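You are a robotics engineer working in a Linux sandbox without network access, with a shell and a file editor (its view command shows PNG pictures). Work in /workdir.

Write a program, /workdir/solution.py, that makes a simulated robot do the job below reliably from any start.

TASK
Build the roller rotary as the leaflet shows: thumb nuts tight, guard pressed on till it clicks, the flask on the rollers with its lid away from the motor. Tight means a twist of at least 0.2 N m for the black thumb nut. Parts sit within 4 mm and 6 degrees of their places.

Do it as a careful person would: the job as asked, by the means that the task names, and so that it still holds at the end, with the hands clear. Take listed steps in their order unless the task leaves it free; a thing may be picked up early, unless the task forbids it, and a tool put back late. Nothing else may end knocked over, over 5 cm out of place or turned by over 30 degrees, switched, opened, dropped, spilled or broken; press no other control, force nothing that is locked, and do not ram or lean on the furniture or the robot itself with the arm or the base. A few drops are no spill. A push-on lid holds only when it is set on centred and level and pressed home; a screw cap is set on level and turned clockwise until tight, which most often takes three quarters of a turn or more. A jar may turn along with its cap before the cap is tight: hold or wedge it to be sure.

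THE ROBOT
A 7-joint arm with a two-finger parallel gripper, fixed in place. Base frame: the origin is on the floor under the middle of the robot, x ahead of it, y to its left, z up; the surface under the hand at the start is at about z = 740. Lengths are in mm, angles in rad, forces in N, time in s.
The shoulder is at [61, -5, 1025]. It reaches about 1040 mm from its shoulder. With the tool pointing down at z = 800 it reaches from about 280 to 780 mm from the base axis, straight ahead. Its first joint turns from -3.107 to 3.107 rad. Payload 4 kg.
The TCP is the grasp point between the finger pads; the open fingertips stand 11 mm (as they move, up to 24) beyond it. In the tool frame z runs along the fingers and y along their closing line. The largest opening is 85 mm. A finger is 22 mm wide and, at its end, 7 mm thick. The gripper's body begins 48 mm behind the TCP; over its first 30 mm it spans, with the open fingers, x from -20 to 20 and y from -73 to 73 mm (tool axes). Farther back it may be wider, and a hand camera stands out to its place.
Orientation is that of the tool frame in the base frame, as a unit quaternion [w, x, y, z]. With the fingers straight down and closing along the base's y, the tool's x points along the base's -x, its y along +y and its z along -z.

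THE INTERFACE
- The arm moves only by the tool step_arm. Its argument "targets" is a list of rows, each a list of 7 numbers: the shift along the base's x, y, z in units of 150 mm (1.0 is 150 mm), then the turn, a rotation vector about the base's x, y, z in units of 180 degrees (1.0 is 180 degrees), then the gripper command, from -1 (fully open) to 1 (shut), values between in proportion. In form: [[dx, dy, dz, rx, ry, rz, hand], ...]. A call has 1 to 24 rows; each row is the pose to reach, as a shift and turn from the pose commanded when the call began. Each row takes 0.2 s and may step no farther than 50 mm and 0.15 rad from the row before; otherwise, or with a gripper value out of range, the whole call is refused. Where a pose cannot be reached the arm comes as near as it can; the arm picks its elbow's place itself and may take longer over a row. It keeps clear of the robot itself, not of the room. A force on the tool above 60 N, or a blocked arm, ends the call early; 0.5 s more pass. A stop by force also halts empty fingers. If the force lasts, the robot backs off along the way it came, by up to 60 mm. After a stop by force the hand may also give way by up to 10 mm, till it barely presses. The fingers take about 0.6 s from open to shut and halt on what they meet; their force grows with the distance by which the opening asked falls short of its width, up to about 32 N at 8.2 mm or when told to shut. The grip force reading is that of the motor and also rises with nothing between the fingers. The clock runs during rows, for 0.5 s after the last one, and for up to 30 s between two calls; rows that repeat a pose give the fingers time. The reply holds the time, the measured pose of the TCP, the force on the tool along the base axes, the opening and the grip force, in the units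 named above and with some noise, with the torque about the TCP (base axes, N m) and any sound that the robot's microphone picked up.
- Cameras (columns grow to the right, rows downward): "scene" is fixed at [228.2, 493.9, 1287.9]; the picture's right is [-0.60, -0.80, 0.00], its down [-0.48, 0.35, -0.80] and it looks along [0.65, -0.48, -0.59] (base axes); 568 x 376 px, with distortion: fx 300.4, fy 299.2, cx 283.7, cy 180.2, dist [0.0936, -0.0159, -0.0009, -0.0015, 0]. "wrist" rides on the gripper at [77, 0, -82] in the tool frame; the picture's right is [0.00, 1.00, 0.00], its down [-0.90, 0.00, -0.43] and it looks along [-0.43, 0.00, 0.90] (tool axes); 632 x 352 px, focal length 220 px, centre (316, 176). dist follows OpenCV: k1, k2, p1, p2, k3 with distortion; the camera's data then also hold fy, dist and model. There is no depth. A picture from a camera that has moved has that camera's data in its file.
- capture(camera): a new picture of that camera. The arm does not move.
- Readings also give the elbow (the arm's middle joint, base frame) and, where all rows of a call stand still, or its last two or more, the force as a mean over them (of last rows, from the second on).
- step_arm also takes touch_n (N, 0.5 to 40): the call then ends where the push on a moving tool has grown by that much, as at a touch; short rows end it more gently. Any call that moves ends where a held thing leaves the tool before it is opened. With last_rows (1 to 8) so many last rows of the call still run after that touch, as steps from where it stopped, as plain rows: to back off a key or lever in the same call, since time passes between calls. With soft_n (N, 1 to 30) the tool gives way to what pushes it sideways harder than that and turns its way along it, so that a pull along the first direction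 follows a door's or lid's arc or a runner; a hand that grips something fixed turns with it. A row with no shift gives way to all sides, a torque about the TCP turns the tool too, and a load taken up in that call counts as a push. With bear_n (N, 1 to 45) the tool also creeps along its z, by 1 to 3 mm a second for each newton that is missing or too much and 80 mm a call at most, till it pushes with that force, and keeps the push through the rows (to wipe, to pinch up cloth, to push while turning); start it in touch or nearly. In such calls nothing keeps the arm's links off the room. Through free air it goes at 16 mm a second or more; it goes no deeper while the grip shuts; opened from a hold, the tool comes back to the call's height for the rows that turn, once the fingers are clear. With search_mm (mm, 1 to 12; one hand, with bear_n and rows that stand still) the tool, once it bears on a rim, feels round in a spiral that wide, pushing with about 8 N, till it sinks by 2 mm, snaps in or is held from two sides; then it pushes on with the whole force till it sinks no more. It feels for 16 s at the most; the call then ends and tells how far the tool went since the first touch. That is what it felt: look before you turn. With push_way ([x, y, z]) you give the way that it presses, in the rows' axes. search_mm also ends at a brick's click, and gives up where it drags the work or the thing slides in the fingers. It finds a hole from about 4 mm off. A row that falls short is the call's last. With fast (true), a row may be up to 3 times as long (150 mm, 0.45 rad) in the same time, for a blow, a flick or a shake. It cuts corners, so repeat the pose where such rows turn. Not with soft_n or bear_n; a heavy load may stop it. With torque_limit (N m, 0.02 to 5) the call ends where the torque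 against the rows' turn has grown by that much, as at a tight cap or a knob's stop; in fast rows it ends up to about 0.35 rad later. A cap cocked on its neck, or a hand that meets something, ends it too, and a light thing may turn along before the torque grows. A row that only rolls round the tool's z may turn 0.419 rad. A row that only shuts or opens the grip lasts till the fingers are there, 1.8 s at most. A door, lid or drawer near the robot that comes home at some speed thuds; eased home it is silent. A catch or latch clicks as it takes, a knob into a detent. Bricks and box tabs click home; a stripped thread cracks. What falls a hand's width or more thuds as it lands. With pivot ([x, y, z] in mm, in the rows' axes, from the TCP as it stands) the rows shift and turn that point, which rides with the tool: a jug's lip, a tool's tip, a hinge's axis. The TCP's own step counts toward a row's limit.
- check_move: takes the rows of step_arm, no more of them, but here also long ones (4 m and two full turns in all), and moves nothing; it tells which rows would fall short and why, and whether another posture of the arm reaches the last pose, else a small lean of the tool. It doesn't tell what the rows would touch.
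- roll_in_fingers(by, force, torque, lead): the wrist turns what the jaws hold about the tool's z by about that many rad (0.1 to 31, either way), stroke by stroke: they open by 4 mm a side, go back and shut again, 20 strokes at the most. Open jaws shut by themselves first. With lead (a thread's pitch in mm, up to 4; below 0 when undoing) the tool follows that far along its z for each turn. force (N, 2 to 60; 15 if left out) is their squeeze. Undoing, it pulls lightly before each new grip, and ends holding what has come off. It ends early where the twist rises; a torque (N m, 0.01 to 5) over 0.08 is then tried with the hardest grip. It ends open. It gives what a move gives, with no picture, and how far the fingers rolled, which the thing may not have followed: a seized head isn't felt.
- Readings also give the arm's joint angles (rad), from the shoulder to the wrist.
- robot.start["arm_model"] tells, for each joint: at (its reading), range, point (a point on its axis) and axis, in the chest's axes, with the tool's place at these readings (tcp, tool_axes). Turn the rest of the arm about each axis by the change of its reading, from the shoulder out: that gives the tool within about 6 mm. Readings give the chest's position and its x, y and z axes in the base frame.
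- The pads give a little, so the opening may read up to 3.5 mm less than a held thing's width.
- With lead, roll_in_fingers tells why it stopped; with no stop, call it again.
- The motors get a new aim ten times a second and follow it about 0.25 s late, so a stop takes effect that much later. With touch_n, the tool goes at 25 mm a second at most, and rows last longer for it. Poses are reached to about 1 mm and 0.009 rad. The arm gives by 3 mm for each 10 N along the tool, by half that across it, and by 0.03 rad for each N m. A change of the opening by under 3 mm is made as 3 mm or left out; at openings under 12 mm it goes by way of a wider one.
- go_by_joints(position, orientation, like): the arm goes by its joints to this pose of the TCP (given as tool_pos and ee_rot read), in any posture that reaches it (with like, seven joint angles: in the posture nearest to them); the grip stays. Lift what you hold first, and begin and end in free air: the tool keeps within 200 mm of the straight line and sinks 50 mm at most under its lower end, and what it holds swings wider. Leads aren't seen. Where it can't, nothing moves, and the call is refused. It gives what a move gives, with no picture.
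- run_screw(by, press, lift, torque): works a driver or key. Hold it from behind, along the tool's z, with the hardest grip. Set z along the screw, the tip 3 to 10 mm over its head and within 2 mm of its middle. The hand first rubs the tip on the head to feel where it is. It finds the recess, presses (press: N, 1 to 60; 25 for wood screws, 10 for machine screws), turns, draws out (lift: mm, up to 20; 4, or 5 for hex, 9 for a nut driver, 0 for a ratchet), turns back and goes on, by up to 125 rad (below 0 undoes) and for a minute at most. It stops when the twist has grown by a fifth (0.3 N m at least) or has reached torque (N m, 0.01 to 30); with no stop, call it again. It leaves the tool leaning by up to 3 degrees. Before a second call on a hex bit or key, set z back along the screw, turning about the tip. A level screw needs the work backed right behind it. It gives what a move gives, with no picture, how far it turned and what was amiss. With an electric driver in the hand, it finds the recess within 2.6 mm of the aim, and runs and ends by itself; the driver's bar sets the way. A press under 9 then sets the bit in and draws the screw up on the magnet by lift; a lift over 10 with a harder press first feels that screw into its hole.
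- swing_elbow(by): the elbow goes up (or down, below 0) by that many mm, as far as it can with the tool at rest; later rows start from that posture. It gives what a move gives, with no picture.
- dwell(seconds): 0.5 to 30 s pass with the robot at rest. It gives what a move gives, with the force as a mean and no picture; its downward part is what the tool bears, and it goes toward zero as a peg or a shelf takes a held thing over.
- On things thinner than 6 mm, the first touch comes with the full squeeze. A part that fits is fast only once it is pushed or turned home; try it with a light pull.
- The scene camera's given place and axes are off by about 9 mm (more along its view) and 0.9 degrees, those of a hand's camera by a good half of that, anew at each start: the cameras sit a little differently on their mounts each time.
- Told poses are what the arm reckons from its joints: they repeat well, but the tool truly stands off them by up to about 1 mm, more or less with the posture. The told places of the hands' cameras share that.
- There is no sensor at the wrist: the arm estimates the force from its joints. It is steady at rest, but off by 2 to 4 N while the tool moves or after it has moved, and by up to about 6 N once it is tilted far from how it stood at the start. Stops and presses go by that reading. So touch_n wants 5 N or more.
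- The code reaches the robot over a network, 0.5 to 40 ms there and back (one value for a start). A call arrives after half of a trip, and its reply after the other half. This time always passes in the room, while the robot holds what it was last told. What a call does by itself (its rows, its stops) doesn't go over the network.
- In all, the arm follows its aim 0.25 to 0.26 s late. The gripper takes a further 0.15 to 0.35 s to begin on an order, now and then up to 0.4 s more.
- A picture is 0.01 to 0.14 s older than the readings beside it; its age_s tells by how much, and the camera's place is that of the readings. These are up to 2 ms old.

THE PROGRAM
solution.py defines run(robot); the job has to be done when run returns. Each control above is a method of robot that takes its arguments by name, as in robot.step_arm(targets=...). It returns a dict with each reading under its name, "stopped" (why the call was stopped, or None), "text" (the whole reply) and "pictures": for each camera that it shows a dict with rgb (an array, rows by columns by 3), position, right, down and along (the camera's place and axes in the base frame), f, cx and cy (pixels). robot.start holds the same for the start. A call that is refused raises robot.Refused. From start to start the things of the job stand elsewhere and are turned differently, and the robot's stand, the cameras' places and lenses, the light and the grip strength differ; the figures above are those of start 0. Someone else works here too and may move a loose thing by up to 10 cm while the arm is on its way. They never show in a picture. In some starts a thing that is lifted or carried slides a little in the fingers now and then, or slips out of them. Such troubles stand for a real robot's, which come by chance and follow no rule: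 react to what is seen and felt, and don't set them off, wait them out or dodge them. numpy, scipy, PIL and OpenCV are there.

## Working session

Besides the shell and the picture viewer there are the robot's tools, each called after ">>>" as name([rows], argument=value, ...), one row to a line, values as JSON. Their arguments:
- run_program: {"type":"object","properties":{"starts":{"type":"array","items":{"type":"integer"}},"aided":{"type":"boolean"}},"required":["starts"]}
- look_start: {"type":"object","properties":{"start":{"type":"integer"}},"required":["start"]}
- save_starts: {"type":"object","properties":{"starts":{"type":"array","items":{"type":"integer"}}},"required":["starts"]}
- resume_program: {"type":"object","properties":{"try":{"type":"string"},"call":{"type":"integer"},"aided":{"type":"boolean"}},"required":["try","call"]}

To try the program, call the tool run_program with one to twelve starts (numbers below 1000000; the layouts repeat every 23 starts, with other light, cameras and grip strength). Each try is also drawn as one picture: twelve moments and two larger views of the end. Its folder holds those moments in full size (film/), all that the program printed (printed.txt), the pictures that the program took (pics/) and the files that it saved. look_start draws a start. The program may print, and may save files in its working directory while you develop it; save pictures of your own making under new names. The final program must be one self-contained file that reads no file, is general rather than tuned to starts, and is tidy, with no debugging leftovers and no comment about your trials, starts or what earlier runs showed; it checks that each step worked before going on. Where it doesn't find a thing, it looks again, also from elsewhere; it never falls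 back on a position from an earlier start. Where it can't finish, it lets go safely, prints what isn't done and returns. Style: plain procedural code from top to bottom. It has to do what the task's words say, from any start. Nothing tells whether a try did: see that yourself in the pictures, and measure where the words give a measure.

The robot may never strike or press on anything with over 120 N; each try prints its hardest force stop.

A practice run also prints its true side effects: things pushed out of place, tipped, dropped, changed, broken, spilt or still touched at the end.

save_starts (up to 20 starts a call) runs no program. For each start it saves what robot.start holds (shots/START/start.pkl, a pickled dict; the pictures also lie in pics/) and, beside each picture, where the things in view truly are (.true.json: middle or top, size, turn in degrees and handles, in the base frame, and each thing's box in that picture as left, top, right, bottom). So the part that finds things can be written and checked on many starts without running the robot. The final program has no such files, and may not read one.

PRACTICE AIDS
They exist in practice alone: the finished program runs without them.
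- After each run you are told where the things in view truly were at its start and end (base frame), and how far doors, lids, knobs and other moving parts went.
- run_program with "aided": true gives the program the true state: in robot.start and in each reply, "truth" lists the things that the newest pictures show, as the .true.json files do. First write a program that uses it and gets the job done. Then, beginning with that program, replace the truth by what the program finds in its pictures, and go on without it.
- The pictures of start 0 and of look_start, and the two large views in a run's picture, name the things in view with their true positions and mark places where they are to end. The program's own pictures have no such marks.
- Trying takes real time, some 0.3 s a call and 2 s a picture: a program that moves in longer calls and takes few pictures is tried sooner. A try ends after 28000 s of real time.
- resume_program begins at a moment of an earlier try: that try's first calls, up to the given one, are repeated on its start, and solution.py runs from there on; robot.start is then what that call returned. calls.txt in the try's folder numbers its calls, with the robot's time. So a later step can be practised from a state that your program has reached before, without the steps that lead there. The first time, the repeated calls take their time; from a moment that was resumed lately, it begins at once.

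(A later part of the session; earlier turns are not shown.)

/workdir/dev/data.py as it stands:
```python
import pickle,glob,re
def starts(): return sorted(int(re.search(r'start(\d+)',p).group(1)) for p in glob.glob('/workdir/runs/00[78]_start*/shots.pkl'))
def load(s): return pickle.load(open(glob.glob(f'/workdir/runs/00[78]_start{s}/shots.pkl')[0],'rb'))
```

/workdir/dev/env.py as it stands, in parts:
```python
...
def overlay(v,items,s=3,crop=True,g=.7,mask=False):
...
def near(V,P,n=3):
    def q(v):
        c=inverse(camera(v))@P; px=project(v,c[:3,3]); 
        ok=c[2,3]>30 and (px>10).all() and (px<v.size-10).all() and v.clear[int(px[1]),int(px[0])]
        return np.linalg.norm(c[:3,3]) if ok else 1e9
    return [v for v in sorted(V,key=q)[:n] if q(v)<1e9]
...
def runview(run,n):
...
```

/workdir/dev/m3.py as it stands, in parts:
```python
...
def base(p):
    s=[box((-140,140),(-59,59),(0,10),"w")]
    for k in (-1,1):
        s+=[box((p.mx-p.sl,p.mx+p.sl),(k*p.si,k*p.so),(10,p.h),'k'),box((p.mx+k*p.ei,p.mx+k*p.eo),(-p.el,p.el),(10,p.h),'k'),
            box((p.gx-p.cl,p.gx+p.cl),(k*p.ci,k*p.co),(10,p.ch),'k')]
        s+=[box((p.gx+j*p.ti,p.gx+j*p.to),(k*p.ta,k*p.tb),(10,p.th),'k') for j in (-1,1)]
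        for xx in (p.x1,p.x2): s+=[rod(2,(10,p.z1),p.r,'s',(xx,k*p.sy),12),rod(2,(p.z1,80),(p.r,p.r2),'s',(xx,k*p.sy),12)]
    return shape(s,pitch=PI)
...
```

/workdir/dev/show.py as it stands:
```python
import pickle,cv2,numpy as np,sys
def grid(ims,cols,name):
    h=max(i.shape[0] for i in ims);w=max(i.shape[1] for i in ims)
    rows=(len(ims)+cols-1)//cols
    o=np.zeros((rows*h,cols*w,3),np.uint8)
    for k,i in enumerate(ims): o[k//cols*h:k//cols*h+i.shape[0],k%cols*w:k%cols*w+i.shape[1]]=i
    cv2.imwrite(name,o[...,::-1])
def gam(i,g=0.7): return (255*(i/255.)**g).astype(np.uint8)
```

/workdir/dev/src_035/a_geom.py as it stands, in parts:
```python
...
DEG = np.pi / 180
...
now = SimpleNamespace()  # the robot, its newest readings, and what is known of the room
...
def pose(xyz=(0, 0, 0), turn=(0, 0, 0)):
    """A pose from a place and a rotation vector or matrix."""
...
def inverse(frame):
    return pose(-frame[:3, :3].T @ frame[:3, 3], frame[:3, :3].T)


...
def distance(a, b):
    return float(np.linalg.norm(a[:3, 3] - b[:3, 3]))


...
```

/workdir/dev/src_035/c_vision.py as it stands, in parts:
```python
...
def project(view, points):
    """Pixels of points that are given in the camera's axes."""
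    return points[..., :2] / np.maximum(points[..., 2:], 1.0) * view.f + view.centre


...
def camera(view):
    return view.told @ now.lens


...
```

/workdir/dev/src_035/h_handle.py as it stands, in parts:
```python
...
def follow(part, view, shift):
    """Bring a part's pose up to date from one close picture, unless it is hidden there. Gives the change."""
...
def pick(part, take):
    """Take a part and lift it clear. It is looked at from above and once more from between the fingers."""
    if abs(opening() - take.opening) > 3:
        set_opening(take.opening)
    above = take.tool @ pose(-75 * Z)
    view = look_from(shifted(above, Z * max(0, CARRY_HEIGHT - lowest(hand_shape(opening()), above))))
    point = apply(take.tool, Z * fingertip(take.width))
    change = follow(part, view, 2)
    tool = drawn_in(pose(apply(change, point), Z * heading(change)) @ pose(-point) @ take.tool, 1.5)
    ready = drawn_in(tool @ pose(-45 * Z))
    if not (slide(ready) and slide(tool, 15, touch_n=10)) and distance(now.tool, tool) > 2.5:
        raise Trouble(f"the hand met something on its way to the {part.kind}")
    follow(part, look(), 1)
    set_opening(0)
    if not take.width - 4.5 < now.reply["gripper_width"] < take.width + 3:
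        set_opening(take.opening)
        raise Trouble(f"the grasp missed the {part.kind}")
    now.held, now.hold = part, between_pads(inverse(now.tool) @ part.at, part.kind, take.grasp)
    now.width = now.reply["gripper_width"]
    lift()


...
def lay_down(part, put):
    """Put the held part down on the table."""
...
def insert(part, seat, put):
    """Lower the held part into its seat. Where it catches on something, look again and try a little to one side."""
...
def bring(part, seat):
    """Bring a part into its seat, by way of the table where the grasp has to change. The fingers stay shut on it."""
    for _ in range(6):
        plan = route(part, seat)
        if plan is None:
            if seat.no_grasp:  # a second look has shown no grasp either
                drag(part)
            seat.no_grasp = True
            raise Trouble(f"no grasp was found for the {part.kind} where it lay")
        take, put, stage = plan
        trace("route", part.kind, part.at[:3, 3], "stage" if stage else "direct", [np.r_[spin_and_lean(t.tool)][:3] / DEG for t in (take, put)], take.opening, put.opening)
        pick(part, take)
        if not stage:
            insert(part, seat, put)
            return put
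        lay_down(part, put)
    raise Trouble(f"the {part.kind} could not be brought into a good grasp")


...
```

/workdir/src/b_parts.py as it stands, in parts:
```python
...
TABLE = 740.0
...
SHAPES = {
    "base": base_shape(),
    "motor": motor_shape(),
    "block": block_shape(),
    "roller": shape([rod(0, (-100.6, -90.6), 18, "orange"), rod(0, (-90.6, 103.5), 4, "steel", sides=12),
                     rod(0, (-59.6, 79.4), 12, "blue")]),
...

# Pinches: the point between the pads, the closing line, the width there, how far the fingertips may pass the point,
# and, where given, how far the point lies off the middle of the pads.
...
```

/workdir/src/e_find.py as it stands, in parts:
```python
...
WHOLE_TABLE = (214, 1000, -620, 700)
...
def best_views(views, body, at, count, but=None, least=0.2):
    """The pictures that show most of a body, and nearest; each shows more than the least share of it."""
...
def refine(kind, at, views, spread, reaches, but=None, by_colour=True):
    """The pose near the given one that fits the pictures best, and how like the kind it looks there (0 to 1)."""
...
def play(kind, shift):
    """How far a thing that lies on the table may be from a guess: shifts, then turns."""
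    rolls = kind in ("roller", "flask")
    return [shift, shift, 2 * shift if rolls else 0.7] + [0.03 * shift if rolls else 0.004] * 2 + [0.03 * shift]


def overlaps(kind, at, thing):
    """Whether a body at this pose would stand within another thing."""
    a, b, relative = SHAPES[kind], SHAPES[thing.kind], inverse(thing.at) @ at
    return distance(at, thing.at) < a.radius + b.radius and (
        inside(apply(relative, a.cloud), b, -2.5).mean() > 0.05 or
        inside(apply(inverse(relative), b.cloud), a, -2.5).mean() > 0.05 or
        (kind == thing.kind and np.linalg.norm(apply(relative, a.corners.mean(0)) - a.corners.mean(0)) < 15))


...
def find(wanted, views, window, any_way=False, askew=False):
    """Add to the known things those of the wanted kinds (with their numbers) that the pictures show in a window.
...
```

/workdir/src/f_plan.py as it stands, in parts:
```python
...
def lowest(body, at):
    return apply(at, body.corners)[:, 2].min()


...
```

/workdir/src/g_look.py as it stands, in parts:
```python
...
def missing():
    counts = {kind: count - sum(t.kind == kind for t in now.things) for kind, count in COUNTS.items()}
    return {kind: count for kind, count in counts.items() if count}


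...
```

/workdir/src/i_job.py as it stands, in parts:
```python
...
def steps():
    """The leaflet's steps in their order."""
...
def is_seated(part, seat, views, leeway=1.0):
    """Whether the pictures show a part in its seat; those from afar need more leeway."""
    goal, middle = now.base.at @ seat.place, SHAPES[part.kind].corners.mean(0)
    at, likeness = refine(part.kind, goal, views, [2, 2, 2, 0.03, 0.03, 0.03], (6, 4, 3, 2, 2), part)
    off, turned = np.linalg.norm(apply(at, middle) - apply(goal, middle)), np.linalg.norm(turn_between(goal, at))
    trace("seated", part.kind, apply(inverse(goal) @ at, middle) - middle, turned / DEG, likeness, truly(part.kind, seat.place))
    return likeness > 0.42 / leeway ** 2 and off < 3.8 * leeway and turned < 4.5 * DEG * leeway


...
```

>>> run_program(starts=[192,195,183,186], aided=true)

```text
start 192: the program ran to its end; ended at 1420 s after 699 calls; force stops 0; side effects: none; picture: runs/036_start192/film.png
truly, at the start (base frame, mm): rotary base middle [695.0, 19.0, 780.0], turned -95.0 degrees; drive motor middle [546.0, 112.0, 761.0], turned -52.0 degrees; bearing block middle [495.0, -97.0, 765.0], turned 86.0 degrees; keeper bar middle [723.0, -429.0, 745.0], turned -155.0 degrees; bearing block middle [406.0, -164.0, 765.0], turned 73.0 degrees; keeper bar middle [549.0, -235.0, 745.0], turned -63.0 degrees; blue roller middle [588.0, 304.0, 765.0], turned -95.0 degrees; blue roller middle [649.0, 299.0, 765.0], turned -95.0 degrees; steel flask middle [721.0, 287.0, 780.0], turned -95.0 degrees; black thumb nut middle [479.0, 40.0, 750.0], turned 28.0 degrees; black thumb nut middle [725.0, -211.0, 750.0], turned 122.0 degrees; black thumb nut middle [506.0, 222.0, 750.0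], turned 98.0 degrees; black thumb nut middle [636.0, -185.0, 750.0], turned 179.0 degrees; wheel guard middle [554.0, -403.0, 751.0], turned 154.0 degrees
truly, at the end (base frame, mm): rotary base middle [695.0, 19.0, 780.0], turned -95.0 degrees; drive motor middle [705.0, 140.0, 773.0], turned 85.0 degrees; bearing block middle [684.0, -97.0, 777.0], turned 175.0 degrees; keeper bar middle [699.0, 66.0, 807.0], turned 175.0 degrees; bearing block middle [699.0, 66.0, 777.0], turned 175.0 degrees; keeper bar middle [684.0, -98.0, 807.0], turned -5.0 degrees; blue roller middle [713.0, -9.0, 793.0], turned -95.0 degrees; blue roller middle [672.0, -4.0, 793.0], turned -95.0 degrees; steel flask middle [691.0, -16.0, 826.0], turned -95.0 degrees; black thumb nut middle [742.0, 62.0, 829.0], turned -104.0 degrees; black thumb nut middle [725.0, -211.0, 750.0], turned 122.0 degrees; black thumb nut middle [459.0, 234.0, 750.0], turned 91.0 degrees; black thumb nut middle [656.0, 70.0, 829.0], turned 67.0 degrees; wheel guard middle [702.0, 93.0, 785.0], turned -95.0 degrees; rotary leaflet middle [911.0, 86.0, 873.0], turned -92.0 degrees; roller rest middle [649.0, 302.0, 749.0], turned -98.0 degrees
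truly, parts that move: brown gift box left lid wing turns from 90 (shut) to 0 (open) degrees: 0 at the start, 0 to 0 on the way, 0 at the end; brown gift box lid flap turns from 90 (shut) to 0 (open) degrees: 0 at the start, 0 to 0 on the way, 0 at the end
Trouble with the motor in its pocket: staged drop.
Trouble with the motor in its pocket: the arm was stopped on its way (stopped in row 1: the held thing left the tool; the commanded pose is now the measured one).
Trouble with the motor in its pocket: no grasp was found for the motor where it lay.
Trouble with the motor in its pocket: no grasp was found for the motor where it lay.
Trouble with the motor in its pocket: no grasp was found for the motor where it lay.
Trouble with a bearing block on its studs: staged drop.
Trouble with a bearing block on its studs: staged drop.
Trouble with a roller in its notches: staged drop.
Trouble with a roller in its notches: staged drop.
Trouble with a keeper bar on its studs: staged drop.
Trouble with a thumb nut tight: no free way was found for the hand.
Trouble with the guard clicked on: staged drop.
Trouble with the guard clicked on: the arm was stopped on its way (stopped in row 13: the held thing left the tool; the commanded pose is now the measured one).
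Trouble with the guard clicked on: the guard is not where it was.
Trouble with the flask on the rollers: staged drop.

start 195: the program ran to its end; ended at 1625 s after 727 calls; force stops 0; side effects: none; picture: runs/036_start195/film.png
truly, at the start (base frame, mm): rotary base middle [615.0, -55.0, 780.0], turned -85.0 degrees; drive motor middle [451.0, -262.0, 761.0], turned -47.0 degrees; bearing block middle [701.0, -260.0, 765.0], turned 33.0 degrees; keeper bar middle [406.0, -376.0, 745.0], turned -9.0 degrees; bearing block middle [421.0, -171.0, 765.0], turned -168.0 degrees; keeper bar middle [571.0, -264.0, 745.0], turned 25.0 degrees; blue roller middle [532.0, 246.0, 765.0], turned -87.0 degrees; blue roller middle [594.0, 249.0, 765.0], turned -87.0 degrees; steel flask middle [746.0, 301.0, 767.0], turned -98.0 degrees; black thumb nut middle [727.0, -15.0, 750.0], turned 50.0 degrees; black thumb nut middle [374.0, 60.0, 750.0], turned 167.0 degrees; black thumb nut middle [400.0, 191.0, 750.0], turned -120.0 degrees; black thumb nut middle [521.0, -381.0, 750.0], turned -98.0 degrees; wheel guard middle [417.0, -38.0, 751.0], turned 101.0 degrees; rotary leaflet middle [867.0, -16.0, 873.0], turned -90.0 degrees
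truly, at the end (base frame, mm): rotary base middle [615.0, -55.0, 780.0], turned -85.0 degrees; drive motor middle [606.0, 41.0, 773.0], turned -85.0 degrees; bearing block middle [611.0, -9.0, 777.0], turned -175.0 degrees; keeper bar middle [610.0, -9.0, 807.0], turned 5.0 degrees; bearing block middle [626.0, -172.0, 777.0], turned -175.0 degrees; keeper bar middle [541.0, -63.0, 776.0], turned 5.0 degrees; blue roller middle [639.0, -79.0, 793.0], turned -84.0 degrees; blue roller middle [596.0, -81.0, 793.0], turned -84.0 degrees; steel flask middle [746.0, 301.0, 767.0], turned -98.0 degrees; black thumb nut middle [727.0, -15.0, 750.0], turned 50.0 degrees; black thumb nut middle [374.0, 60.0, 750.0], turned 167.0 degrees; black thumb nut middle [400.0, 191.0, 750.0], turned -120.0 degrees; black thumb nut middle [521.0, -381.0, 750.0], turned -98.0 degrees; wheel guard middle [417.0, -38.0, 751.0], turned 101.0 degrees; box leaflet middle [882.0, -570.0, 873.0], turned -90.0 degrees; rotary leaflet middle [867.0, -16.0, 873.0], turned -90.0 degrees
truly, parts that move: brown gift box lid flap turns from 90 (shut) to 0 (open) degrees: 0 at the start, 0 to 0 on the way, 0 at the end; brown gift box left lid wing turns from 90 (shut) to 0 (open) degrees: 0 at the start, 0 to 0 on the way, 0 at the end
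Trouble with the motor in its pocket: the motor did not come up (stopped in row 6: the held thing left the tool; the commanded pose is now the measured one).
Trouble with the motor in its pocket: staged drop.
Trouble with a bearing block on its studs: staged drop.
Trouble with a bearing block on its studs: staged drop.
Trouble with a roller in its notches: staged drop.
Trouble with a roller in its notches: staged drop.
Trouble with a keeper bar on its studs: the bar is not where it was.
Trouble with a keeper bar on its studs: staged drop.
Trouble with a keeper bar on its studs: no loose bar was found.
Trouble with a keeper bar on its studs: no loose bar was found.
Trouble with a keeper bar on its studs: no loose bar was found.
Trouble with a keeper bar on its studs: no loose bar was found.
Trouble with a keeper bar on its studs: no loose bar was found.
Trouble with a keeper bar on its studs: no loose bar was found.
FAILED a keeper bar on its studs was tried 6 times

start 183: the program ran to its end; ended at 994 s after 575 calls; force stops 0; side effects: none; picture: runs/036_start183/film.png
truly, at the start (base frame, mm): rotary base middle [630.0, 137.0, 780.0], turned 92.0 degrees; drive motor middle [555.0, -64.0, 761.0], turned 135.0 degrees; bearing block middle [411.0, 153.0, 765.0], turned 101.0 degrees; keeper bar middle [335.0, -189.0, 745.0], turned -115.0 degrees; bearing block middle [601.0, -140.0, 765.0], turned 10.0 degrees; keeper bar middle [711.0, -264.0, 745.0], turned -14.0 degrees; blue roller middle [414.0, 354.0, 755.0], turned -73.0 degrees; blue roller middle [672.0, 437.0, 765.0], turned -102.0 degrees; steel flask middle [799.0, 419.0, 769.0], turned -4.0 degrees; black thumb nut middle [481.0, 162.0, 750.0], turned -178.0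 degrees; black thumb nut middle [527.0, 118.0, 750.0], turned -151.0 degrees; black thumb nut middle [655.0, -72.0, 750.0], turned -51.0 degrees; black thumb nut middle [453.0, -117.0, 750.0], turned -49.0 degrees; wheel guard middle [581.0, -266.0, 751.0], turned 93.0 degrees
truly, at the end (base frame, mm): rotary base middle [630.0, 137.0, 780.0], turned 92.0 degrees; drive motor middle [634.0, 40.0, 773.0], turned 94.0 degrees; bearing block middle [626.0, 255.0, 777.0], turned 2.0 degrees; keeper bar middle [335.0, -189.0, 745.0], turned -115.0 degrees; bearing block middle [631.0, 90.0, 777.0], turned 2.0 degrees; keeper bar middle [711.0, -264.0, 745.0], turned -14.0 degrees; blue roller middle [414.0, 354.0, 755.0], turned -73.0 degrees; blue roller middle [405.0, -398.0, 755.0], turned 121.0 degrees; steel flask middle [800.0, 419.0, 769.0], turned -4.0 degrees; black thumb nut middle [481.0, 162.0, 750.0], turned -178.0 degrees; black thumb nut middle [527.0, 118.0, 750.0], turned -151.0 degrees; black thumb nut middle [680.0, -95.0, 750.0], turned -42.0 degrees; black thumb nut middle [453.0, -117.0, 750.0], turned -49.0 degrees; wheel guard middle [581.0, -266.0, 751.0], turned 93.0 degrees; brown gift box left lid wing middle [522.0, -559.0, 741.0], turned to 0.0 degrees (shut 90.0, open 0.0); brown gift box lid flap middle [623.0, -470.0, 741.0], turned to 0.0 degrees (shut 90.0, open 0.0)
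truly, parts that move: brown gift box left lid wing turns from 90 (shut) to 0 (open) degrees: 0 at the start, 0 to 0 on the way, 0 at the end; brown gift box lid flap turns from 90 (shut) to 0 (open) degrees: 0 at the start, 0 to 0 on the way, 0 at the end
Trouble with the motor in its pocket: staged drop.
Trouble with a bearing block on its studs: staged drop.
Trouble with a bearing block on its studs: the hand met something on its way to the block.
Trouble with a bearing block on its studs: the block was not laid down (None).
Trouble with a bearing block on its studs: the block does not go into its seat.
Trouble with a bearing block on its studs: staged drop.
Trouble with a roller in its notches: the roller does not go into its seat.
Trouble with a roller in its notches: the roller does not go into its seat.
Trouble with a roller in its notches: the roller does not go into its seat.
Trouble with a roller in its notches: the roller does not go into its seat.
Trouble with a roller in its notches: the roller does not go into its seat.
Trouble with a roller in its notches: the roller does not go into its seat.
FAILED a roller in its notches was tried 6 times

start 186: the program ran to its end; ended at 1282 s after 646 calls; force stops 0; side effects: none; picture: runs/036_start186/film.png
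truly, at the start (base frame, mm): rotary base middle [658.0, -40.0, 780.0], turned -90.0 degrees; drive motor middle [682.0, -228.0, 761.0], turned 168.0 degrees; bearing block middle [448.0, -58.0, 765.0], turned -158.0 degrees; keeper bar middle [729.0, -314.0, 745.0], turned 175.0 degrees; bearing block middle [587.0, -478.0, 765.0], turned 17.0 degrees; keeper bar middle [611.0, -411.0, 745.0], turned -179.0 degrees; blue roller middle [570.0, 277.0, 755.0], turned -73.0 degrees; blue roller middle [761.0, 275.0, 765.0], turned -86.0 degrees; steel flask middle [463.0, 50.0, 767.0], turned 82.0 degrees; black thumb nut middle [781.0, -5.0, 750.0], turned -143.0 degrees; black thumb nut middle [449.0, -139.0, 750.0], turned 66.0 degrees; black thumb nut middle [574.0, 135.0, 750.0], turned -23.0 degrees; black thumb nut middle [595.0, -299.0, 750.0], turned -74.0 degrees; wheel guard middle [478.0, -236.0, 751.0], turned 89.0 degrees
truly, at the end (base frame, mm): rotary base middle [658.0, -40.0, 780.0], turned -90.0 degrees; drive motor middle [658.0, 57.0, 773.0], turned -90.0 degrees; bearing block middle [658.0, -156.0, 777.0], turned 180.0 degrees; keeper bar middle [658.0, 7.0, 807.0], turned 180.0 degrees; bearing block middle [658.0, 7.0, 777.0], turned 0.0 degrees; keeper bar middle [657.0, -157.0, 807.0], turned 180.0 degrees; blue roller middle [679.0, -66.0, 793.0], turned -90.0 degrees; blue roller middle [637.0, -66.0, 793.0], turned -90.0 degrees; steel flask middle [658.0, -75.0, 826.0], turned -90.0 degrees; black thumb nut middle [781.0, -5.0, 750.0], turned -143.0 degrees; black thumb nut middle [615.0, 8.0, 829.0], turned 25.0 degrees; black thumb nut middle [701.0, 7.0, 829.0], turned -156.0 degrees; black thumb nut middle [404.0, -201.0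, 752.0], turned -45.0 degrees; wheel guard middle [658.0, 34.0, 785.0], turned -90.0 degrees; rotary leaflet middle [929.0, -77.0, 873.0], turned -90.0 degrees; roller rest middle [767.0, 273.0, 749.0], turned -86.0 degrees
truly, parts that move: brown gift box lid flap turns from 90 (shut) to 0 (open) degrees: 0 at the start, 0 to 0 on the way, 0 at the end; brown gift box left lid wing turns from 90 (shut) to 0 (open) degrees: 0 at the start, 0 to 0 on the way, 0 at the end
Trouble with the motor in its pocket: the motor is not where it was.
Trouble with the motor in its pocket: staged drop.
Trouble with a bearing block on its studs: staged drop.
Trouble with a bearing block on its studs: staged drop.
Trouble with a roller in its notches: staged drop.
Trouble with a roller in its notches: staged drop.
Trouble with a keeper bar on its studs: staged drop.
Trouble with a keeper bar on its studs: staged drop.
Trouble with a thumb nut tight: staged drop.
Trouble with a thumb nut tight: staged drop.
Trouble with a thumb nut tight: the nut is not where it was.
Trouble with the guard clicked on: staged drop.
Trouble with the flask on the rollers: staged drop.
```

```bash
cd /workdir/dev && grep -v -E "send|travel|stock" ../runs/036_start192/log.txt | cut -c1-200 | awk '/route motor/{f=1} /route block/{f=0} f'; echo; grep -v -E "send|travel|stock|follow|held|\] base" ../runs/036_start183/log.txt | cut -c1-170 | awk '/route block/{f=1} /TROUBLE the roller/{exit} f' | awk '/view/{v=$3; next} {print v": "$0}'
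```

```text
[78|129] route motor [538.66 121.75 760.29] direct [array([128.4 ,  -0.02,  -0.05]), array([85.07,  0.  , -0.  ])] 61.50 61.50
[83|131] view 14 call 32
[83|131] follow motor [-0.16  0.24  0.08] [-0.02 -0.    0.05] 0.93
[86|133] view 15 call 35
[86|133] follow motor [0.79 0.31 0.28] [ 0.05  0.07 -0.1 ] 0.83
[93|137] STAGED motor -11.29 [651.17 126.04 760.9 ]
[93|137] TROUBLE staged drop
[98|139] view 16 call 43
[104|142] view 17 call 46
[104|142] base [ 0.07 -0.29 -0.71] 0.11 0.77
[104|142] seated motor [-1.18 -3.36 -3.52] 1.94 0.17 ('TRUE', [-82.6, -111.1, -1.0])
[115|148] view 18 call 51
[117|149] view 19 call 53
[119|151] view 20 call 55
[121|152] view 21 call 57
[123|153] view 22 call 59
[129|156] view 23 call 62
[132|157] view 24 call 64
[133|158] view 25 call 66
[135|159] view 26 call 68
[137|160] view 27 call 70
[137|163] admit leaflet [912.  87. 742.] 0.75
[137|167] admit leaflet [ 934. -518.  743.] 0.60
[137|217] admit motor [606. 199. 767.] 0.68
[137|218] route motor [606.03 198.97 766.96] direct [array([120.25,  14.12,   0.85]), array([-94.82,   9.96,  -0.84])] 48.50 61.50
[176|233] view 28 call 74
[176|233] follow motor [ 1.07 -0.33  0.7 ] [ 0.04  0.02 -0.5 ] 0.75
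[179|235] view 29 call 77
[179|235] follow motor [-0.63  0.17 -0.72] [ 0.14  0.14 -0.12] 0.85
[183|240] TROUBLE the arm was stopped on its way (stopped in row 1: the held thing left the tool; the commanded pose is now the measured one)
[201|251] view 30 call 88
[209|254] view 31 call 92
[217|258] view 32 call 96
[220|260] view 33 call 99
[224|261] view 34 call 102
[226|262] view 35 call 104
[228|264] view 36 call 106
[235|266] view 37 call 109
[238|268] view 38 call 111
[240|269] view 39 call 113
[242|270] view 40 call 115
[244|271] view 41 call 117
[244|276] admit leaflet [911.  87. 743.] 0.83
[244|281] admit leaflet [ 932. -518.  744.] 0.79
[244|305] admit roller [639. 298. 767.] 0.75
[244|342] admit motor [616. 219. 765.] 0.56
[244|362] TROUBLE no grasp was found for the motor where it lay
[282|376] view 42 call 121
[290|379] view 43 call 125
[310|409] TROUBLE no grasp was found for the motor where it lay
[318|414] view 44 call 132
[324|419] view 45 call 135
[324|420] admit motor [616. 218. 762.] 0.52
[346|444] drag [ 0.61 -1.09 -0.8 ] [-12.94 -48.3    0.  ] F[1, -1, 5] w0.0 j[0.1, 0.8, -0.1, 1.4, -0.3, 0.7, -0.3]  
[348|447] TROUBLE no grasp was found for the motor where it lay
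[357|452] view 46 call 144
[363|456] view 47 call 147
[363|457] route motor [606.6  175.19 760.92] direct [array([-72.72,   0.2 ,  -0.  ]), array([-94.82,   0.  ,  -0.  ])] 61.50 61.50
[372|462] view 48 call 151
[372|462] follow motor [ 0.04 -0.22  0.68] [ 0.02 -0.04  0.22] 0.76
[376|464] view 49 call 154
[376|465] follow motor [-1.12  0.35 -0.56] [-0.11 -0.07  0.25] 0.73
[381|471] view 50 call 158
[381|471] held 0.79 [-0.21 -0.56  0.17] [-0.06 -0.34  0.04]
[381|471] base [-0.89 -0.73 -0.06] -0.02 0.53
[384|474] insert motor (0, 0) short -0.34 [-0.42  0.11] ('TRUE', [-24.1, 0.4, 23.0])
[387|476] view 51 call 163
[387|477] base [-1.03  0.7  -0.65] -0.09 0.75
[387|477] seated motor [-0.33 -0.21 -0.06] 0.70 0.48 ('TRUE', [-23.0, -0.5, 0.0])

: [162|188] route block [ 601.28 -140.21  739.16] direct [array([-169.9 ,   -0.29,   -0.06]), array([-177.63,    0.  ,   -0.  ])] 40 32
26: [178|201] STAGED block -18.92 [622.14  19.02 740.07]
26: [178|201] TROUBLE staged drop
28: [192|208] seated block [-1.84  0.23 -0.94] 0.52 0.04 ('TRUE', [-130.4, -19.8, -21.0])
28: [192|217] admit nut [680. -95. 740.] 0.94
28: [192|217] admit block [646. -19. 752.] 0.66
28: [192|219] route block [645.8  -18.52 751.88] stage [array([-156.28,   11.04,    4.82]), array([-150.,   -0.,    0.])] 62 70
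31: [227|250] route block [ 381.13 -326.52  749.48] stage [array([ 30.38,  22.63, -38.75]), array([ 60.  , -38.97,  22.5 ])] 57 70
34: [264|272] route block [ 366.24 -340.09  792.71] stage [array([150.14,  17.45,  30.39]), array([-150.  ,   27.5 ,  -47.63])] 40 40
35: [277|278] TROUBLE the hand met something on its way to the block
37: [291|290] route block [ 366.52 -339.77  792.89] stage [array([149.53,  17.62,  30.07]), array([-150.  ,   27.5 ,  -47.63])] 40 40
40: [320|313] TROUBLE the block was not laid down (None)
42: [343|329] route block [ 412.45 -341.79  741.64] direct [array([-150.33,   -2.44,    3.59]), array([-177.73,    0.  ,   -0.  ])] 40 32
45: [365|346] insert block (0, 0) short 67.95 [-7.97  7.74] ('TRUE', [3.5, 2.5, 83.0])
46: [369|351] insert block (0.8, 0) short 68.47 [-0.2  0.2] ('TRUE', [-3.6, 0.8, 82.0])
47: [373|356] insert block (-1.5, 0) short 68.84 [ 0.36 -0.89] ('TRUE', [-3.6, -0.2, 83.0])
48: [376|360] insert block (2.2, 0) short 68.50 [0.41 0.78] ('TRUE', [-2.5, 3.7, 82.0])
49: [380|365] insert block (0, 1.5) short 68.71 [-0.64 -0.53] ('TRUE', [-2.6, -0.3, 82.0])
50: [384|369] insert block (0, -1.5) short 68.23 [-0.57 -0.15] ('TRUE', [-3.6, 0.8, 81.0])
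50: [385|370] TROUBLE the block does not go into its seat
52: [408|386] route block [ 398.02 -366.04  739.58] direct [array([122.31,   0.07,  -0.22]), array([-177.76,    0.  ,   -0.  ])] 40 32
55: [431|406] insert block (0, 0) short -0.54 [0.9  0.35] ('TRUE', [1.4, -0.4, 83.0])
56: [434|409] seated block [-0.67  0.26 -1.39] 0.15 0.87 ('TRUE', [0.3, -1.4, 0.0])
56: [434|410] route block [410.16 153.63 739.05] direct [array([-78.73,  -0.08,   0.71]), array([-177.73,    0.  ,   -0.  ])] 40 40
58: [452|425] STAGED block -14.77 [582.75 234.86 740.29]
58: [452|425] TROUBLE staged drop
60: [464|433] seated block [ 2.05 -0.99  0.11] 1.35 0.06 ('TRUE', [-24.3, 69.8, -2.0])
70: [495|460] admit leaflet [ 883. -418.  742.] 0.91
70: [495|463] admit leaflet [853.  97. 742.] 0.75
70: [495|580] admit block [552. 227. 799.] 0.81
70: [495|587] route block [551.73 226.62 798.86] stage [array([166.83,   7.96,  22.4 ]), array([ 30.  , -27.5 ,  47.63])] 27 40
73: [555|638] route block [ 464.11 -370.56  793.11] stage [array([-150.19,   22.92,  -39.04]), array([120.  ,  38.97,  22.5 ])] 40 40
76: [593|666] route block [429.84  30.06 740.01] direct [array([120.24,   0.15,   0.1 ]), array([-177.76,    0.  ,   -0.  ])] 40 40
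79: [611|680] insert block (0, 0) short -0.90 [0.66 0.44] ('TRUE', [1.3, -0.1, 82.0])
80: [614|682] seated block [-0.44 -0.39 -1.68] 0.35 0.61 ('TRUE', [0.3, -0.1, 0.0])
80: [614|682] route roller [673.06 437.92 764.13] direct [array([-101.86,   -0.1 ,   -5.09]), array([92.27,  0.  , -0.  ])] 31 44
83: [634|698] insert roller (0, 0) short 6.02 [0.8  0.84] ('TRUE', [0.2, 1.1, 30.0])
84: [638|703] insert roller (0.8, 0) short 10.51 [ 0.93 -0.04] ('TRUE', [0.1, 0.1, 30.0])
85: [641|707] insert roller (-1.5, 0) short 5.79 [ 0.99 -0.66] ('TRUE', [-1.8, 1.1, 29.0])
86: [645|711] insert roller (2.2, 0) short 15.15 [-0.13 -0.01] ('TRUE', [1.2, 1.0, 31.0])
87: [648|716] insert roller (0, 1.5) short 4.40 [0.38 0.3 ] ('TRUE', [-1.8, 1.1, 30.0])
88: [652|720] insert roller (0, -1.5) short 7.68 [-0.06 -0.57] ('TRUE', [-0.8, 3.1, 32.0])
```

```bash
cd /workdir/dev && cat >> env.py <<'E'
def crop(v,kinds,P,s=3,w=400,h=300,g=.7):
    c=np.clip(project(v,(inverse(camera(v))@P)[:3,3]),0,v.size).astype(int)*s
    im=np.pad(overlay(v,[(SHAPES[k],a) for k,a in kinds],s,crop=False,g=g),((h,h),(w,w),(0,0)))
    return im[c[1]+h//2:c[1]+h//2+h,c[0]+w//2:c[0]+w//2+w]
def sheet(ims,n,f='/tmp/q.png'):
    ims=list(ims)
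    while len(ims)%n: ims.append(ims[-1]*0)
    cv2.imwrite(f,np.vstack([np.hstack(ims[k:k+n]) for k in range(0,len(ims),n)])[...,::-1])
E
cat > q.py <<'E'
from env import *
ims=[]
for n in (44,45,46,47,48,51):
    v=runview('036_start192',n); runview('036_start192',n+2-n%2 if n<48 else n)
    m=[t for t in now.things if t.kind=='motor'][0]
    ims.append(crop(v,[('motor',m.at)],m.at,3 if n<48 else 2))
for n in (56,80,83):
    v=runview('036_start183',n)
    ims.append(cv2.resize(gam(v.rgb,.7)[:,80:550],(400,300)))
    print([(x['centre'],x['tilt']) for x in now.truth if x['name'] in('bearing block','drive motor')])
sheet(ims,3)
E
python q.py
```

```text
[([634.0, 40.0, 773.0], 90), ([411.0, 153.0, 765.0], 0), ([633.0, 90.0, 777.0], 0)]
[([634.0, 40.0, 773.0], 90), ([626.0, 254.0, 777.0], 180), ([633.0, 90.0, 777.0], 0)]
[([634.0, 40.0, 773.0], 90), ([626.0, 254.0, 777.0], 180), ([633.0, 90.0, 777.0], 0)]
```

View /tmp/q.png

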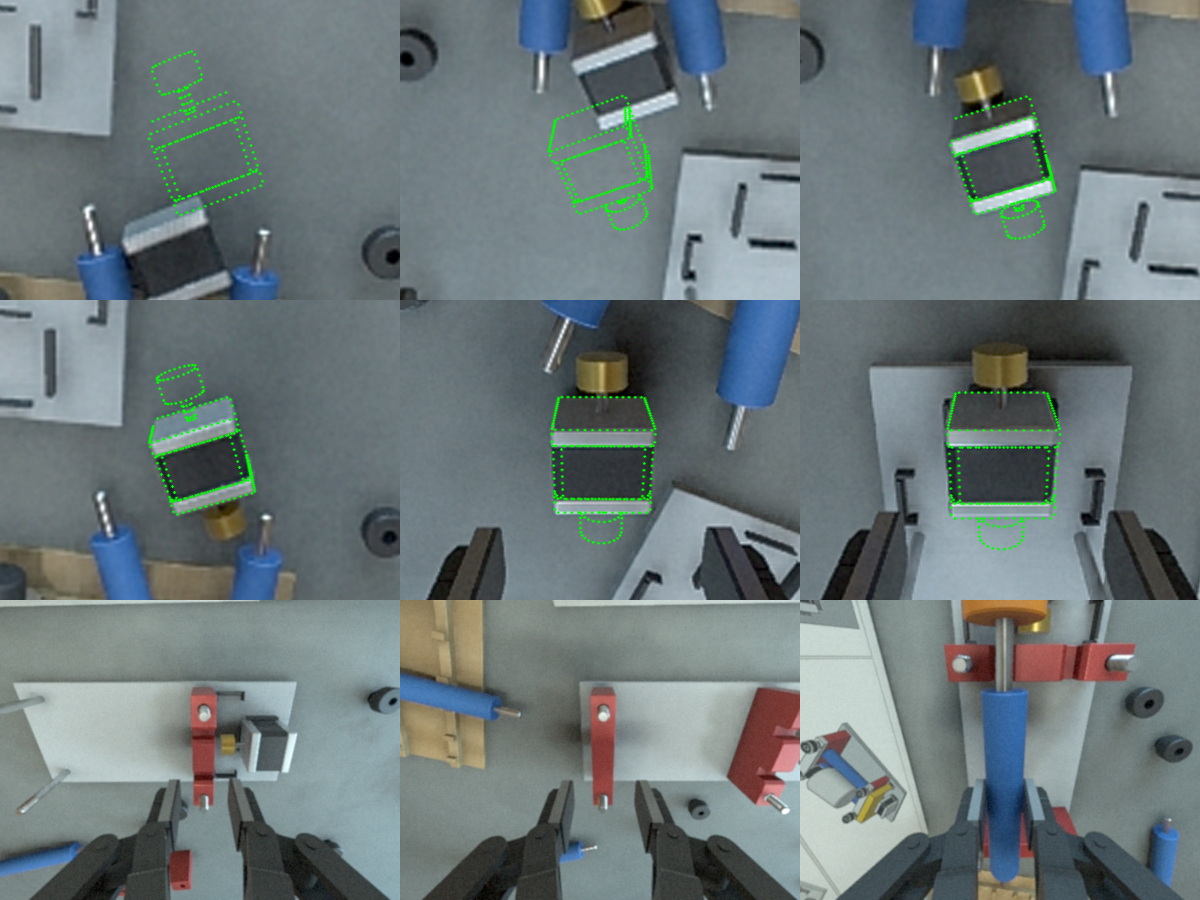

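```bash
cd /workdir/dev && cat > flip.py <<'E'
from env import *
import re,os
FL={'motor':pose(turn=Z*np.pi),'block':pose(50*Z,X*np.pi),'flask':pose(turn=Z*np.pi),'guard':pose(turn=Z*np.pi),'nut':pose(20.5*Z,X*np.pi)}
out=[]
for d in sorted(sum((glob.glob(f'/workdir/runs/{r}_*') for r in sys.argv[2:]),[])):
    run=os.path.basename(d); L=open(d+'/log.txt').read().split('\n'); first=False
    for n in range(1,8): runview(run,n)
    for l in L:
        w=l.split()
        if len(w)<3: continue
        if w[1]=='view': n=int(w[2])
        if w[1]=='route': first=True; P=np.array([float(x) for x in re.findall(r'-?\d+\.\d*',l.split('route')[1])[:3]])
        if w[1]=='follow' and first and w[2] in FL:
            first=False; k=w[2]; v=runview(run,n)
            part=min([t for t in now.things if t.kind==k],key=lambda t:np.linalg.norm(t.at[:3,3]-P))
            at,l0=refine(k,part.at,[v],play(k,2),(8,5,3,2,2),part,by_colour=False)
            if l0<0.38: continue
            r=[refine(k,a,[v],play(k,1),(3,2,2),part)[1] for a in (at,at@FL[k])]
            out.append(('pick',k,run,n,*r,lowest(SHAPES[k],at@FL[k])-TABLE))
        if w[1]=='seated' and w[2] in FL:
            k=w[2]; v=runview(run,n)
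            seat=min([s for s in steps() if s.kind==k],key=lambda s:distance(now.base.at@s.place,now.tool)); goal=now.base.at@seat.place
            if np.linalg.norm((goal-now.tool)[:3,3])>160: continue
            part=min([t for t in now.things if t.kind==k],key=lambda t:distance(t.at,goal))
            at,l0=refine(k,goal,[v],[2,2,2,.03,.03,.03],(6,4,3,2,2),part)
            r=[refine(k,a,[v],play(k,1),(3,2,2),part)[1] for a in (at,at@FL[k])]
            out.append(('seat',k,run,n,*r,0))
pickle.dump(out,open(sys.argv[1],'wb'))
E
(timeout 550 python flip.py /tmp/f1.pkl 029 & timeout 550 python flip.py /tmp/f2.pkl 031 034 035 036; wait); cat > fl2.py <<'E'
import pickle,numpy as np
O=pickle.load(open('/tmp/f1.pkl','rb'))+pickle.load(open('/tmp/f2.pkl','rb'))
for key in sorted({o[:2] for o in O}):
    S=sorted([o for o in O if o[:2]==key],key=lambda o:o[4]-o[5])
    print(key,len(S),'median margin',round(np.median([o[4]-o[5] for o in S]),2),'min like',np.sort([o[4] for o in S])[:4].round(2))
    for o in S[:4]: print('    ',o[2],o[3],np.round(o[4:],2))
E
python fl2.py
```

```text
('pick', 'block') 88 median margin 0.02 min like [0.36 0.53 0.55 0.68]
     036_start183 77 [ 0.68  0.98 -0.63]
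     036_start183 74 [ 0.68  0.91 -1.79]
     035_start195 22 [ 0.82  0.88 -0.2 ]
     035_start192 35 [0.89 0.95 0.31]
('pick', 'flask') 23 median margin 0.57 min like [0.57 0.62 0.71 0.72]
     029_start202 66 [ 0.62  0.31 -3.65]
     036_start192 193 [ 0.72  0.34 -1.07]
     034_start223 70 [ 0.57  0.16 -0.3 ]
     029_start205 76 [ 0.72  0.28 -0.6 ]
('pick', 'guard') 62 median margin 0.16 min like [0.43 0.45 0.69 0.72]
     036_start192 170 [ 0.74  0.84 13.4 ]
     036_start192 179 [ 0.94  0.94 -0.04]
     036_start192 156 [0.94 0.94 0.47]
     034_start217 68 [0.92 0.92 0.15]
('pick', 'motor') 40 median margin 0.26 min like [0.5  0.67 0.69 0.69]
     036_start192 48 [0.5  0.77 0.73]
     031_start217 14 [0.67 0.54 0.17]
     034_start217 14 [0.69 0.53 0.03]
     031_start222 14 [0.69 0.51 1.04]
('pick', 'nut') 195 median margin 0.44 min like [0.46 0.51 0.52 0.53]
     035_start189 122 [0.46 0.81 0.51]
     035_start195 87 [0.56 0.61 0.21]
     031_start221 232 [ 0.53  0.49 -6.95]
     035_start183 172 [ 0.52  0.47 -4.7 ]
('seat', 'block') 60 median margin 0.05 min like [0.6  0.75 0.81 0.83]
     036_start183 80 [0.6  0.93 0.  ]
     031_start217 21 [0.9  0.92 0.  ]
     029_start211 46 [0.81 0.84 0.  ]
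     036_start195 72 [0.86 0.87 0.  ]
('seat', 'flask') 21 median margin 0.51 min like [0.59 0.63 0.68 0.75]
     036_start192 196 [0.59 0.4  0.  ]
     029_start205 79 [0.68 0.45 0.  ]
     029_start202 69 [0.63 0.3  0.  ]
     029_start206 69 [0.81 0.4  0.  ]
('seat', 'guard') 45 median margin 0.0 min like [0.75 0.77 0.92 0.92]
     031_start221 284 [0.75 0.8  0.  ]
     034_start223 69 [0.92 0.94 0.  ]
     029_start203 64 [0.98 0.99 0.  ]
     034_start223 68 [0.95 0.95 0.  ]
('seat', 'motor') 30 median margin 0.21 min like [0.48 0.6  0.64 0.65]
     036_start192 51 [0.48 0.74 0.  ]
     034_start222 17 [0.74 0.62 0.  ]
     036_start183 24 [0.6  0.48 0.  ]
     029_start205 17 [0.71 0.59 0.  ]
('seat', 'nut') 77 median margin 0.42 min like [0.41 0.64 0.7  0.72]
     029_start203 45 [0.41 0.2  0.  ]
     034_start217 57 [0.8  0.53 0.  ]
     029_start208 45 [0.75 0.46 0.  ]
     031_start217 67 [0.8  0.51 0.  ]
```

```bash
cd /workdir && python - <<'E'
def sub(f,a,b):
    s=open(f).read(); assert s.count(a)==1,(f,a,s.count(a)); open(f,'w').write(s.replace(a,b))
sub('src/b_parts.py','''# Pinches: the point''','''# The turn that leaves a kind looking much the same, though it is then the wrong way round.
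FLIPS = {"block": pose(50 * Z, X * np.pi), "nut": pose(20.5 * Z, X * np.pi),
         **dict.fromkeys(("motor", "guard", "flask"), pose(turn=Z * np.pi))}

# Pinches: the point''')
sub('src/e_find.py','''def overlaps(kind, at, thing):''','''def is_flipped(part, at, views):
    """Whether the pictures clearly show a part the other way round than in this pose."""
    if part.kind not in FLIPS:
        return False
    other = at @ FLIPS[part.kind]
    this, that = (refine(part.kind, guess, views, play(part.kind, 1), (3, 2, 2), part)[1] for guess in (at, other))
    return that > this + 0.15 and lowest(SHAPES[part.kind], other) > TABLE - 4


def overlaps(kind, at, thing):''')
sub('src/h_handle.py','''    """Take a part and lift it clear. It is looked at from above and once more from between the fingers."""''','''    """Take a part and lift it clear. It is looked at from above and once more from between the fingers.

    It is left where it is if it turns out to lie the other way round.
    """''')
sub('src/h_handle.py','''    change = follow(part, view, 2)
''','''    change = follow(part, view, 2)
    if is_flipped(part, part.at, best_views([view], SHAPES[part.kind], part.at, 1, part)):
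        part.at = part.at @ FLIPS[part.kind]
        return
''')
sub('src/h_handle.py','''        if not stage:
            insert(part, seat, put)
            return put
        lay_down(part, put)
''','''        if now.held and stage:
            lay_down(part, put)
        elif now.held:
            insert(part, seat, put)
            return put
''')
sub('src/h_handle.py','''    for _ in range(6):
        plan''','''    for _ in range(8):
        plan''')
sub('src/i_job.py','''    return likeness > 0.42 / leeway ** 2 and off < 3.8 * leeway and turned < 4.5 * DEG * leeway
''','''    in_place = likeness > 0.42 / leeway ** 2 and off < 3.8 * leeway and turned < 4.5 * DEG * leeway
    return in_place and not is_flipped(part, at, views)
''')
E
cd dev; grep -v -E "send|travel|stock|follow|held|\] base" ../runs/036_start195/log.txt | cut -c1-170 | awk '/STAGED bar/{f=1} f' | awk '/view/{v=$3; next} {print v": "$0}' | head -8;  grep -B8 -A3 "no free way" ../runs/036_start192/log.txt | cut -c1-200
```

```text
: [724|934] STAGED bar -42.20 [597.94 -55.38 745.59]
: [724|934] TROUBLE staged drop
119: [736|941] seated bar [ 0.13  0.57 -0.93] 1.45 0.18 ('TRUE', [49.9, -74.5, -31.0])
129: [765|963] admit leaflet [ 883. -568.  743.] 0.82
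129: [765|966] admit leaflet [869. -16. 741.] 0.71
139: [825|1030] admit leaflet [ 884. -569.  742.] 0.85
139: [825|1035] admit leaflet [869. -17. 742.] 0.79
139: [825|1072] route bar [ 406.63 -376.81  745.56] direct [array([170.94,  -0.37,   0.13]), array([-174.8,    0. ,   -0. ])] 40 27
[942|1152] view 139 call 452
[942|1152] follow nut [-0.18  0.51 -0.04] [ 0.   -0.01 -0.07] 0.88
[943|1152] send 2 {} [-0.63  0.92 -0.49] [ 2.89 -4.64 -0.05] F[1, 0, 1] w46.4 j[0.1, 0.6, -0.0, 1.9, 0.0, 0.6, -0.1]  
[945|1154] send 4 {'touch_n': 10} [-1.09  0.57  0.11] [ 2.89 -4.64 -0.05] F[2, -2, 3] w46.4 j[0.1, 0.7, -0.0, 2.0, 0.0, 0.5, -0.1]  
[945|1154] view 140 call 455
[945|1154] follow nut [-0.27 -0.1  -0.08] [ 0.    0.01 -0.01] 0.84
[947|1156] send 3 {} [-1.19  0.57  0.11] [ 2.89 -4.64 -0.05] F[2, -2, 2] w26.0 j[0.1, 0.7, -0.0, 2.0, 0.0, 0.5, -0.1]  
[948|1158] send 6 {} [-0.19  0.37  0.45] [ 2.89 -4.64 -0.05] F[0, 0, 0] w26.0 j[0.1, 0.5, -0.0, 1.9, 0.0, 0.7, -0.1]  
[948|1159] TROUBLE no free way was found for the hand
[951|1162] send 6 {} [-0.79  0.67  0.65] [ 4.88 -6.66 -0.05] F[2, -1, 0] w26.0 j[0.1, 0.5, -0.0, 1.9, 0.0, 0.8, -0.1]  
[951|1162] travel 0 0 0
[952|1163] send 3 {} [-0.1   0.4   0.97] [ 6.01 -3.51  0.  ] F[2, -1, 1] w26.0 j[0.0, 0.6, -0.1, 1.8, 0.0, 0.8, -0.1]  
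```

```bash
cd /workdir/dev && cat > q.py <<'E'
from env import *
import env
R='036_start195'
for n in range(1,12): runview(R,n)
V=[runview(R,n) for n in range(120,130)]
print([x for x in now.truth if x['name']=='keeper bar'],missing())
G=[]; env.admit=lambda g,w:G.extend(g)
t=time.time()
find({'bar':1},V,WHOLE_TABLE,any_way=True,askew=True); print(time.time()-t)
G.sort(key=lambda g:-g[2]); P=pose((541,-63,776))
for k,at,l in G[:4]+[g for g in G if distance(g[1],P)<50][:5]: print(round(l,2),at[:3,3],at[:3,0],at[2,:3])
g=[g for g in G if distance(g[1],P)<50][:1]
sheet([crop(v,[x[:2] for x in g],P) for v in near(V,P,3)],3)
E
python q.py
```

```text
[{'name': 'keeper bar', 'centre': [406.0, -376.0, 745.0], 'size': [108.0, 20.0, 10.0], 'yaw': -9.0, 'tilt': 0, 'foot_top_z': [740.0, 750.0]}, {'name': 'keeper bar', 'centre': [541.0, -64.0, 776.0], 'size': [108.0, 20.0, 10.0], 'yaw': 4.0, 'tilt': 36, 'foot_top_z': [740.0, 812.0]}] {'bar': 1}
22.677095413208008
0.42 [ 576.92 -113.97  787.15] [-0.09  0.98 -0.17] [-0.17  0.02  0.99]
0.36 [ 574.11 -119.3   761.73] [-0.05  0.96  0.26] [ 0.26 -0.08  0.96]
0.35 [ 572.18 -121.26  759.12] [-0.07  1.    0.04] [0.04 0.15 0.99]
0.35 [ 629.48 -189.76  753.49] [-1.   -0.09  0.01] [ 0.01  0.99 -0.13]
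```

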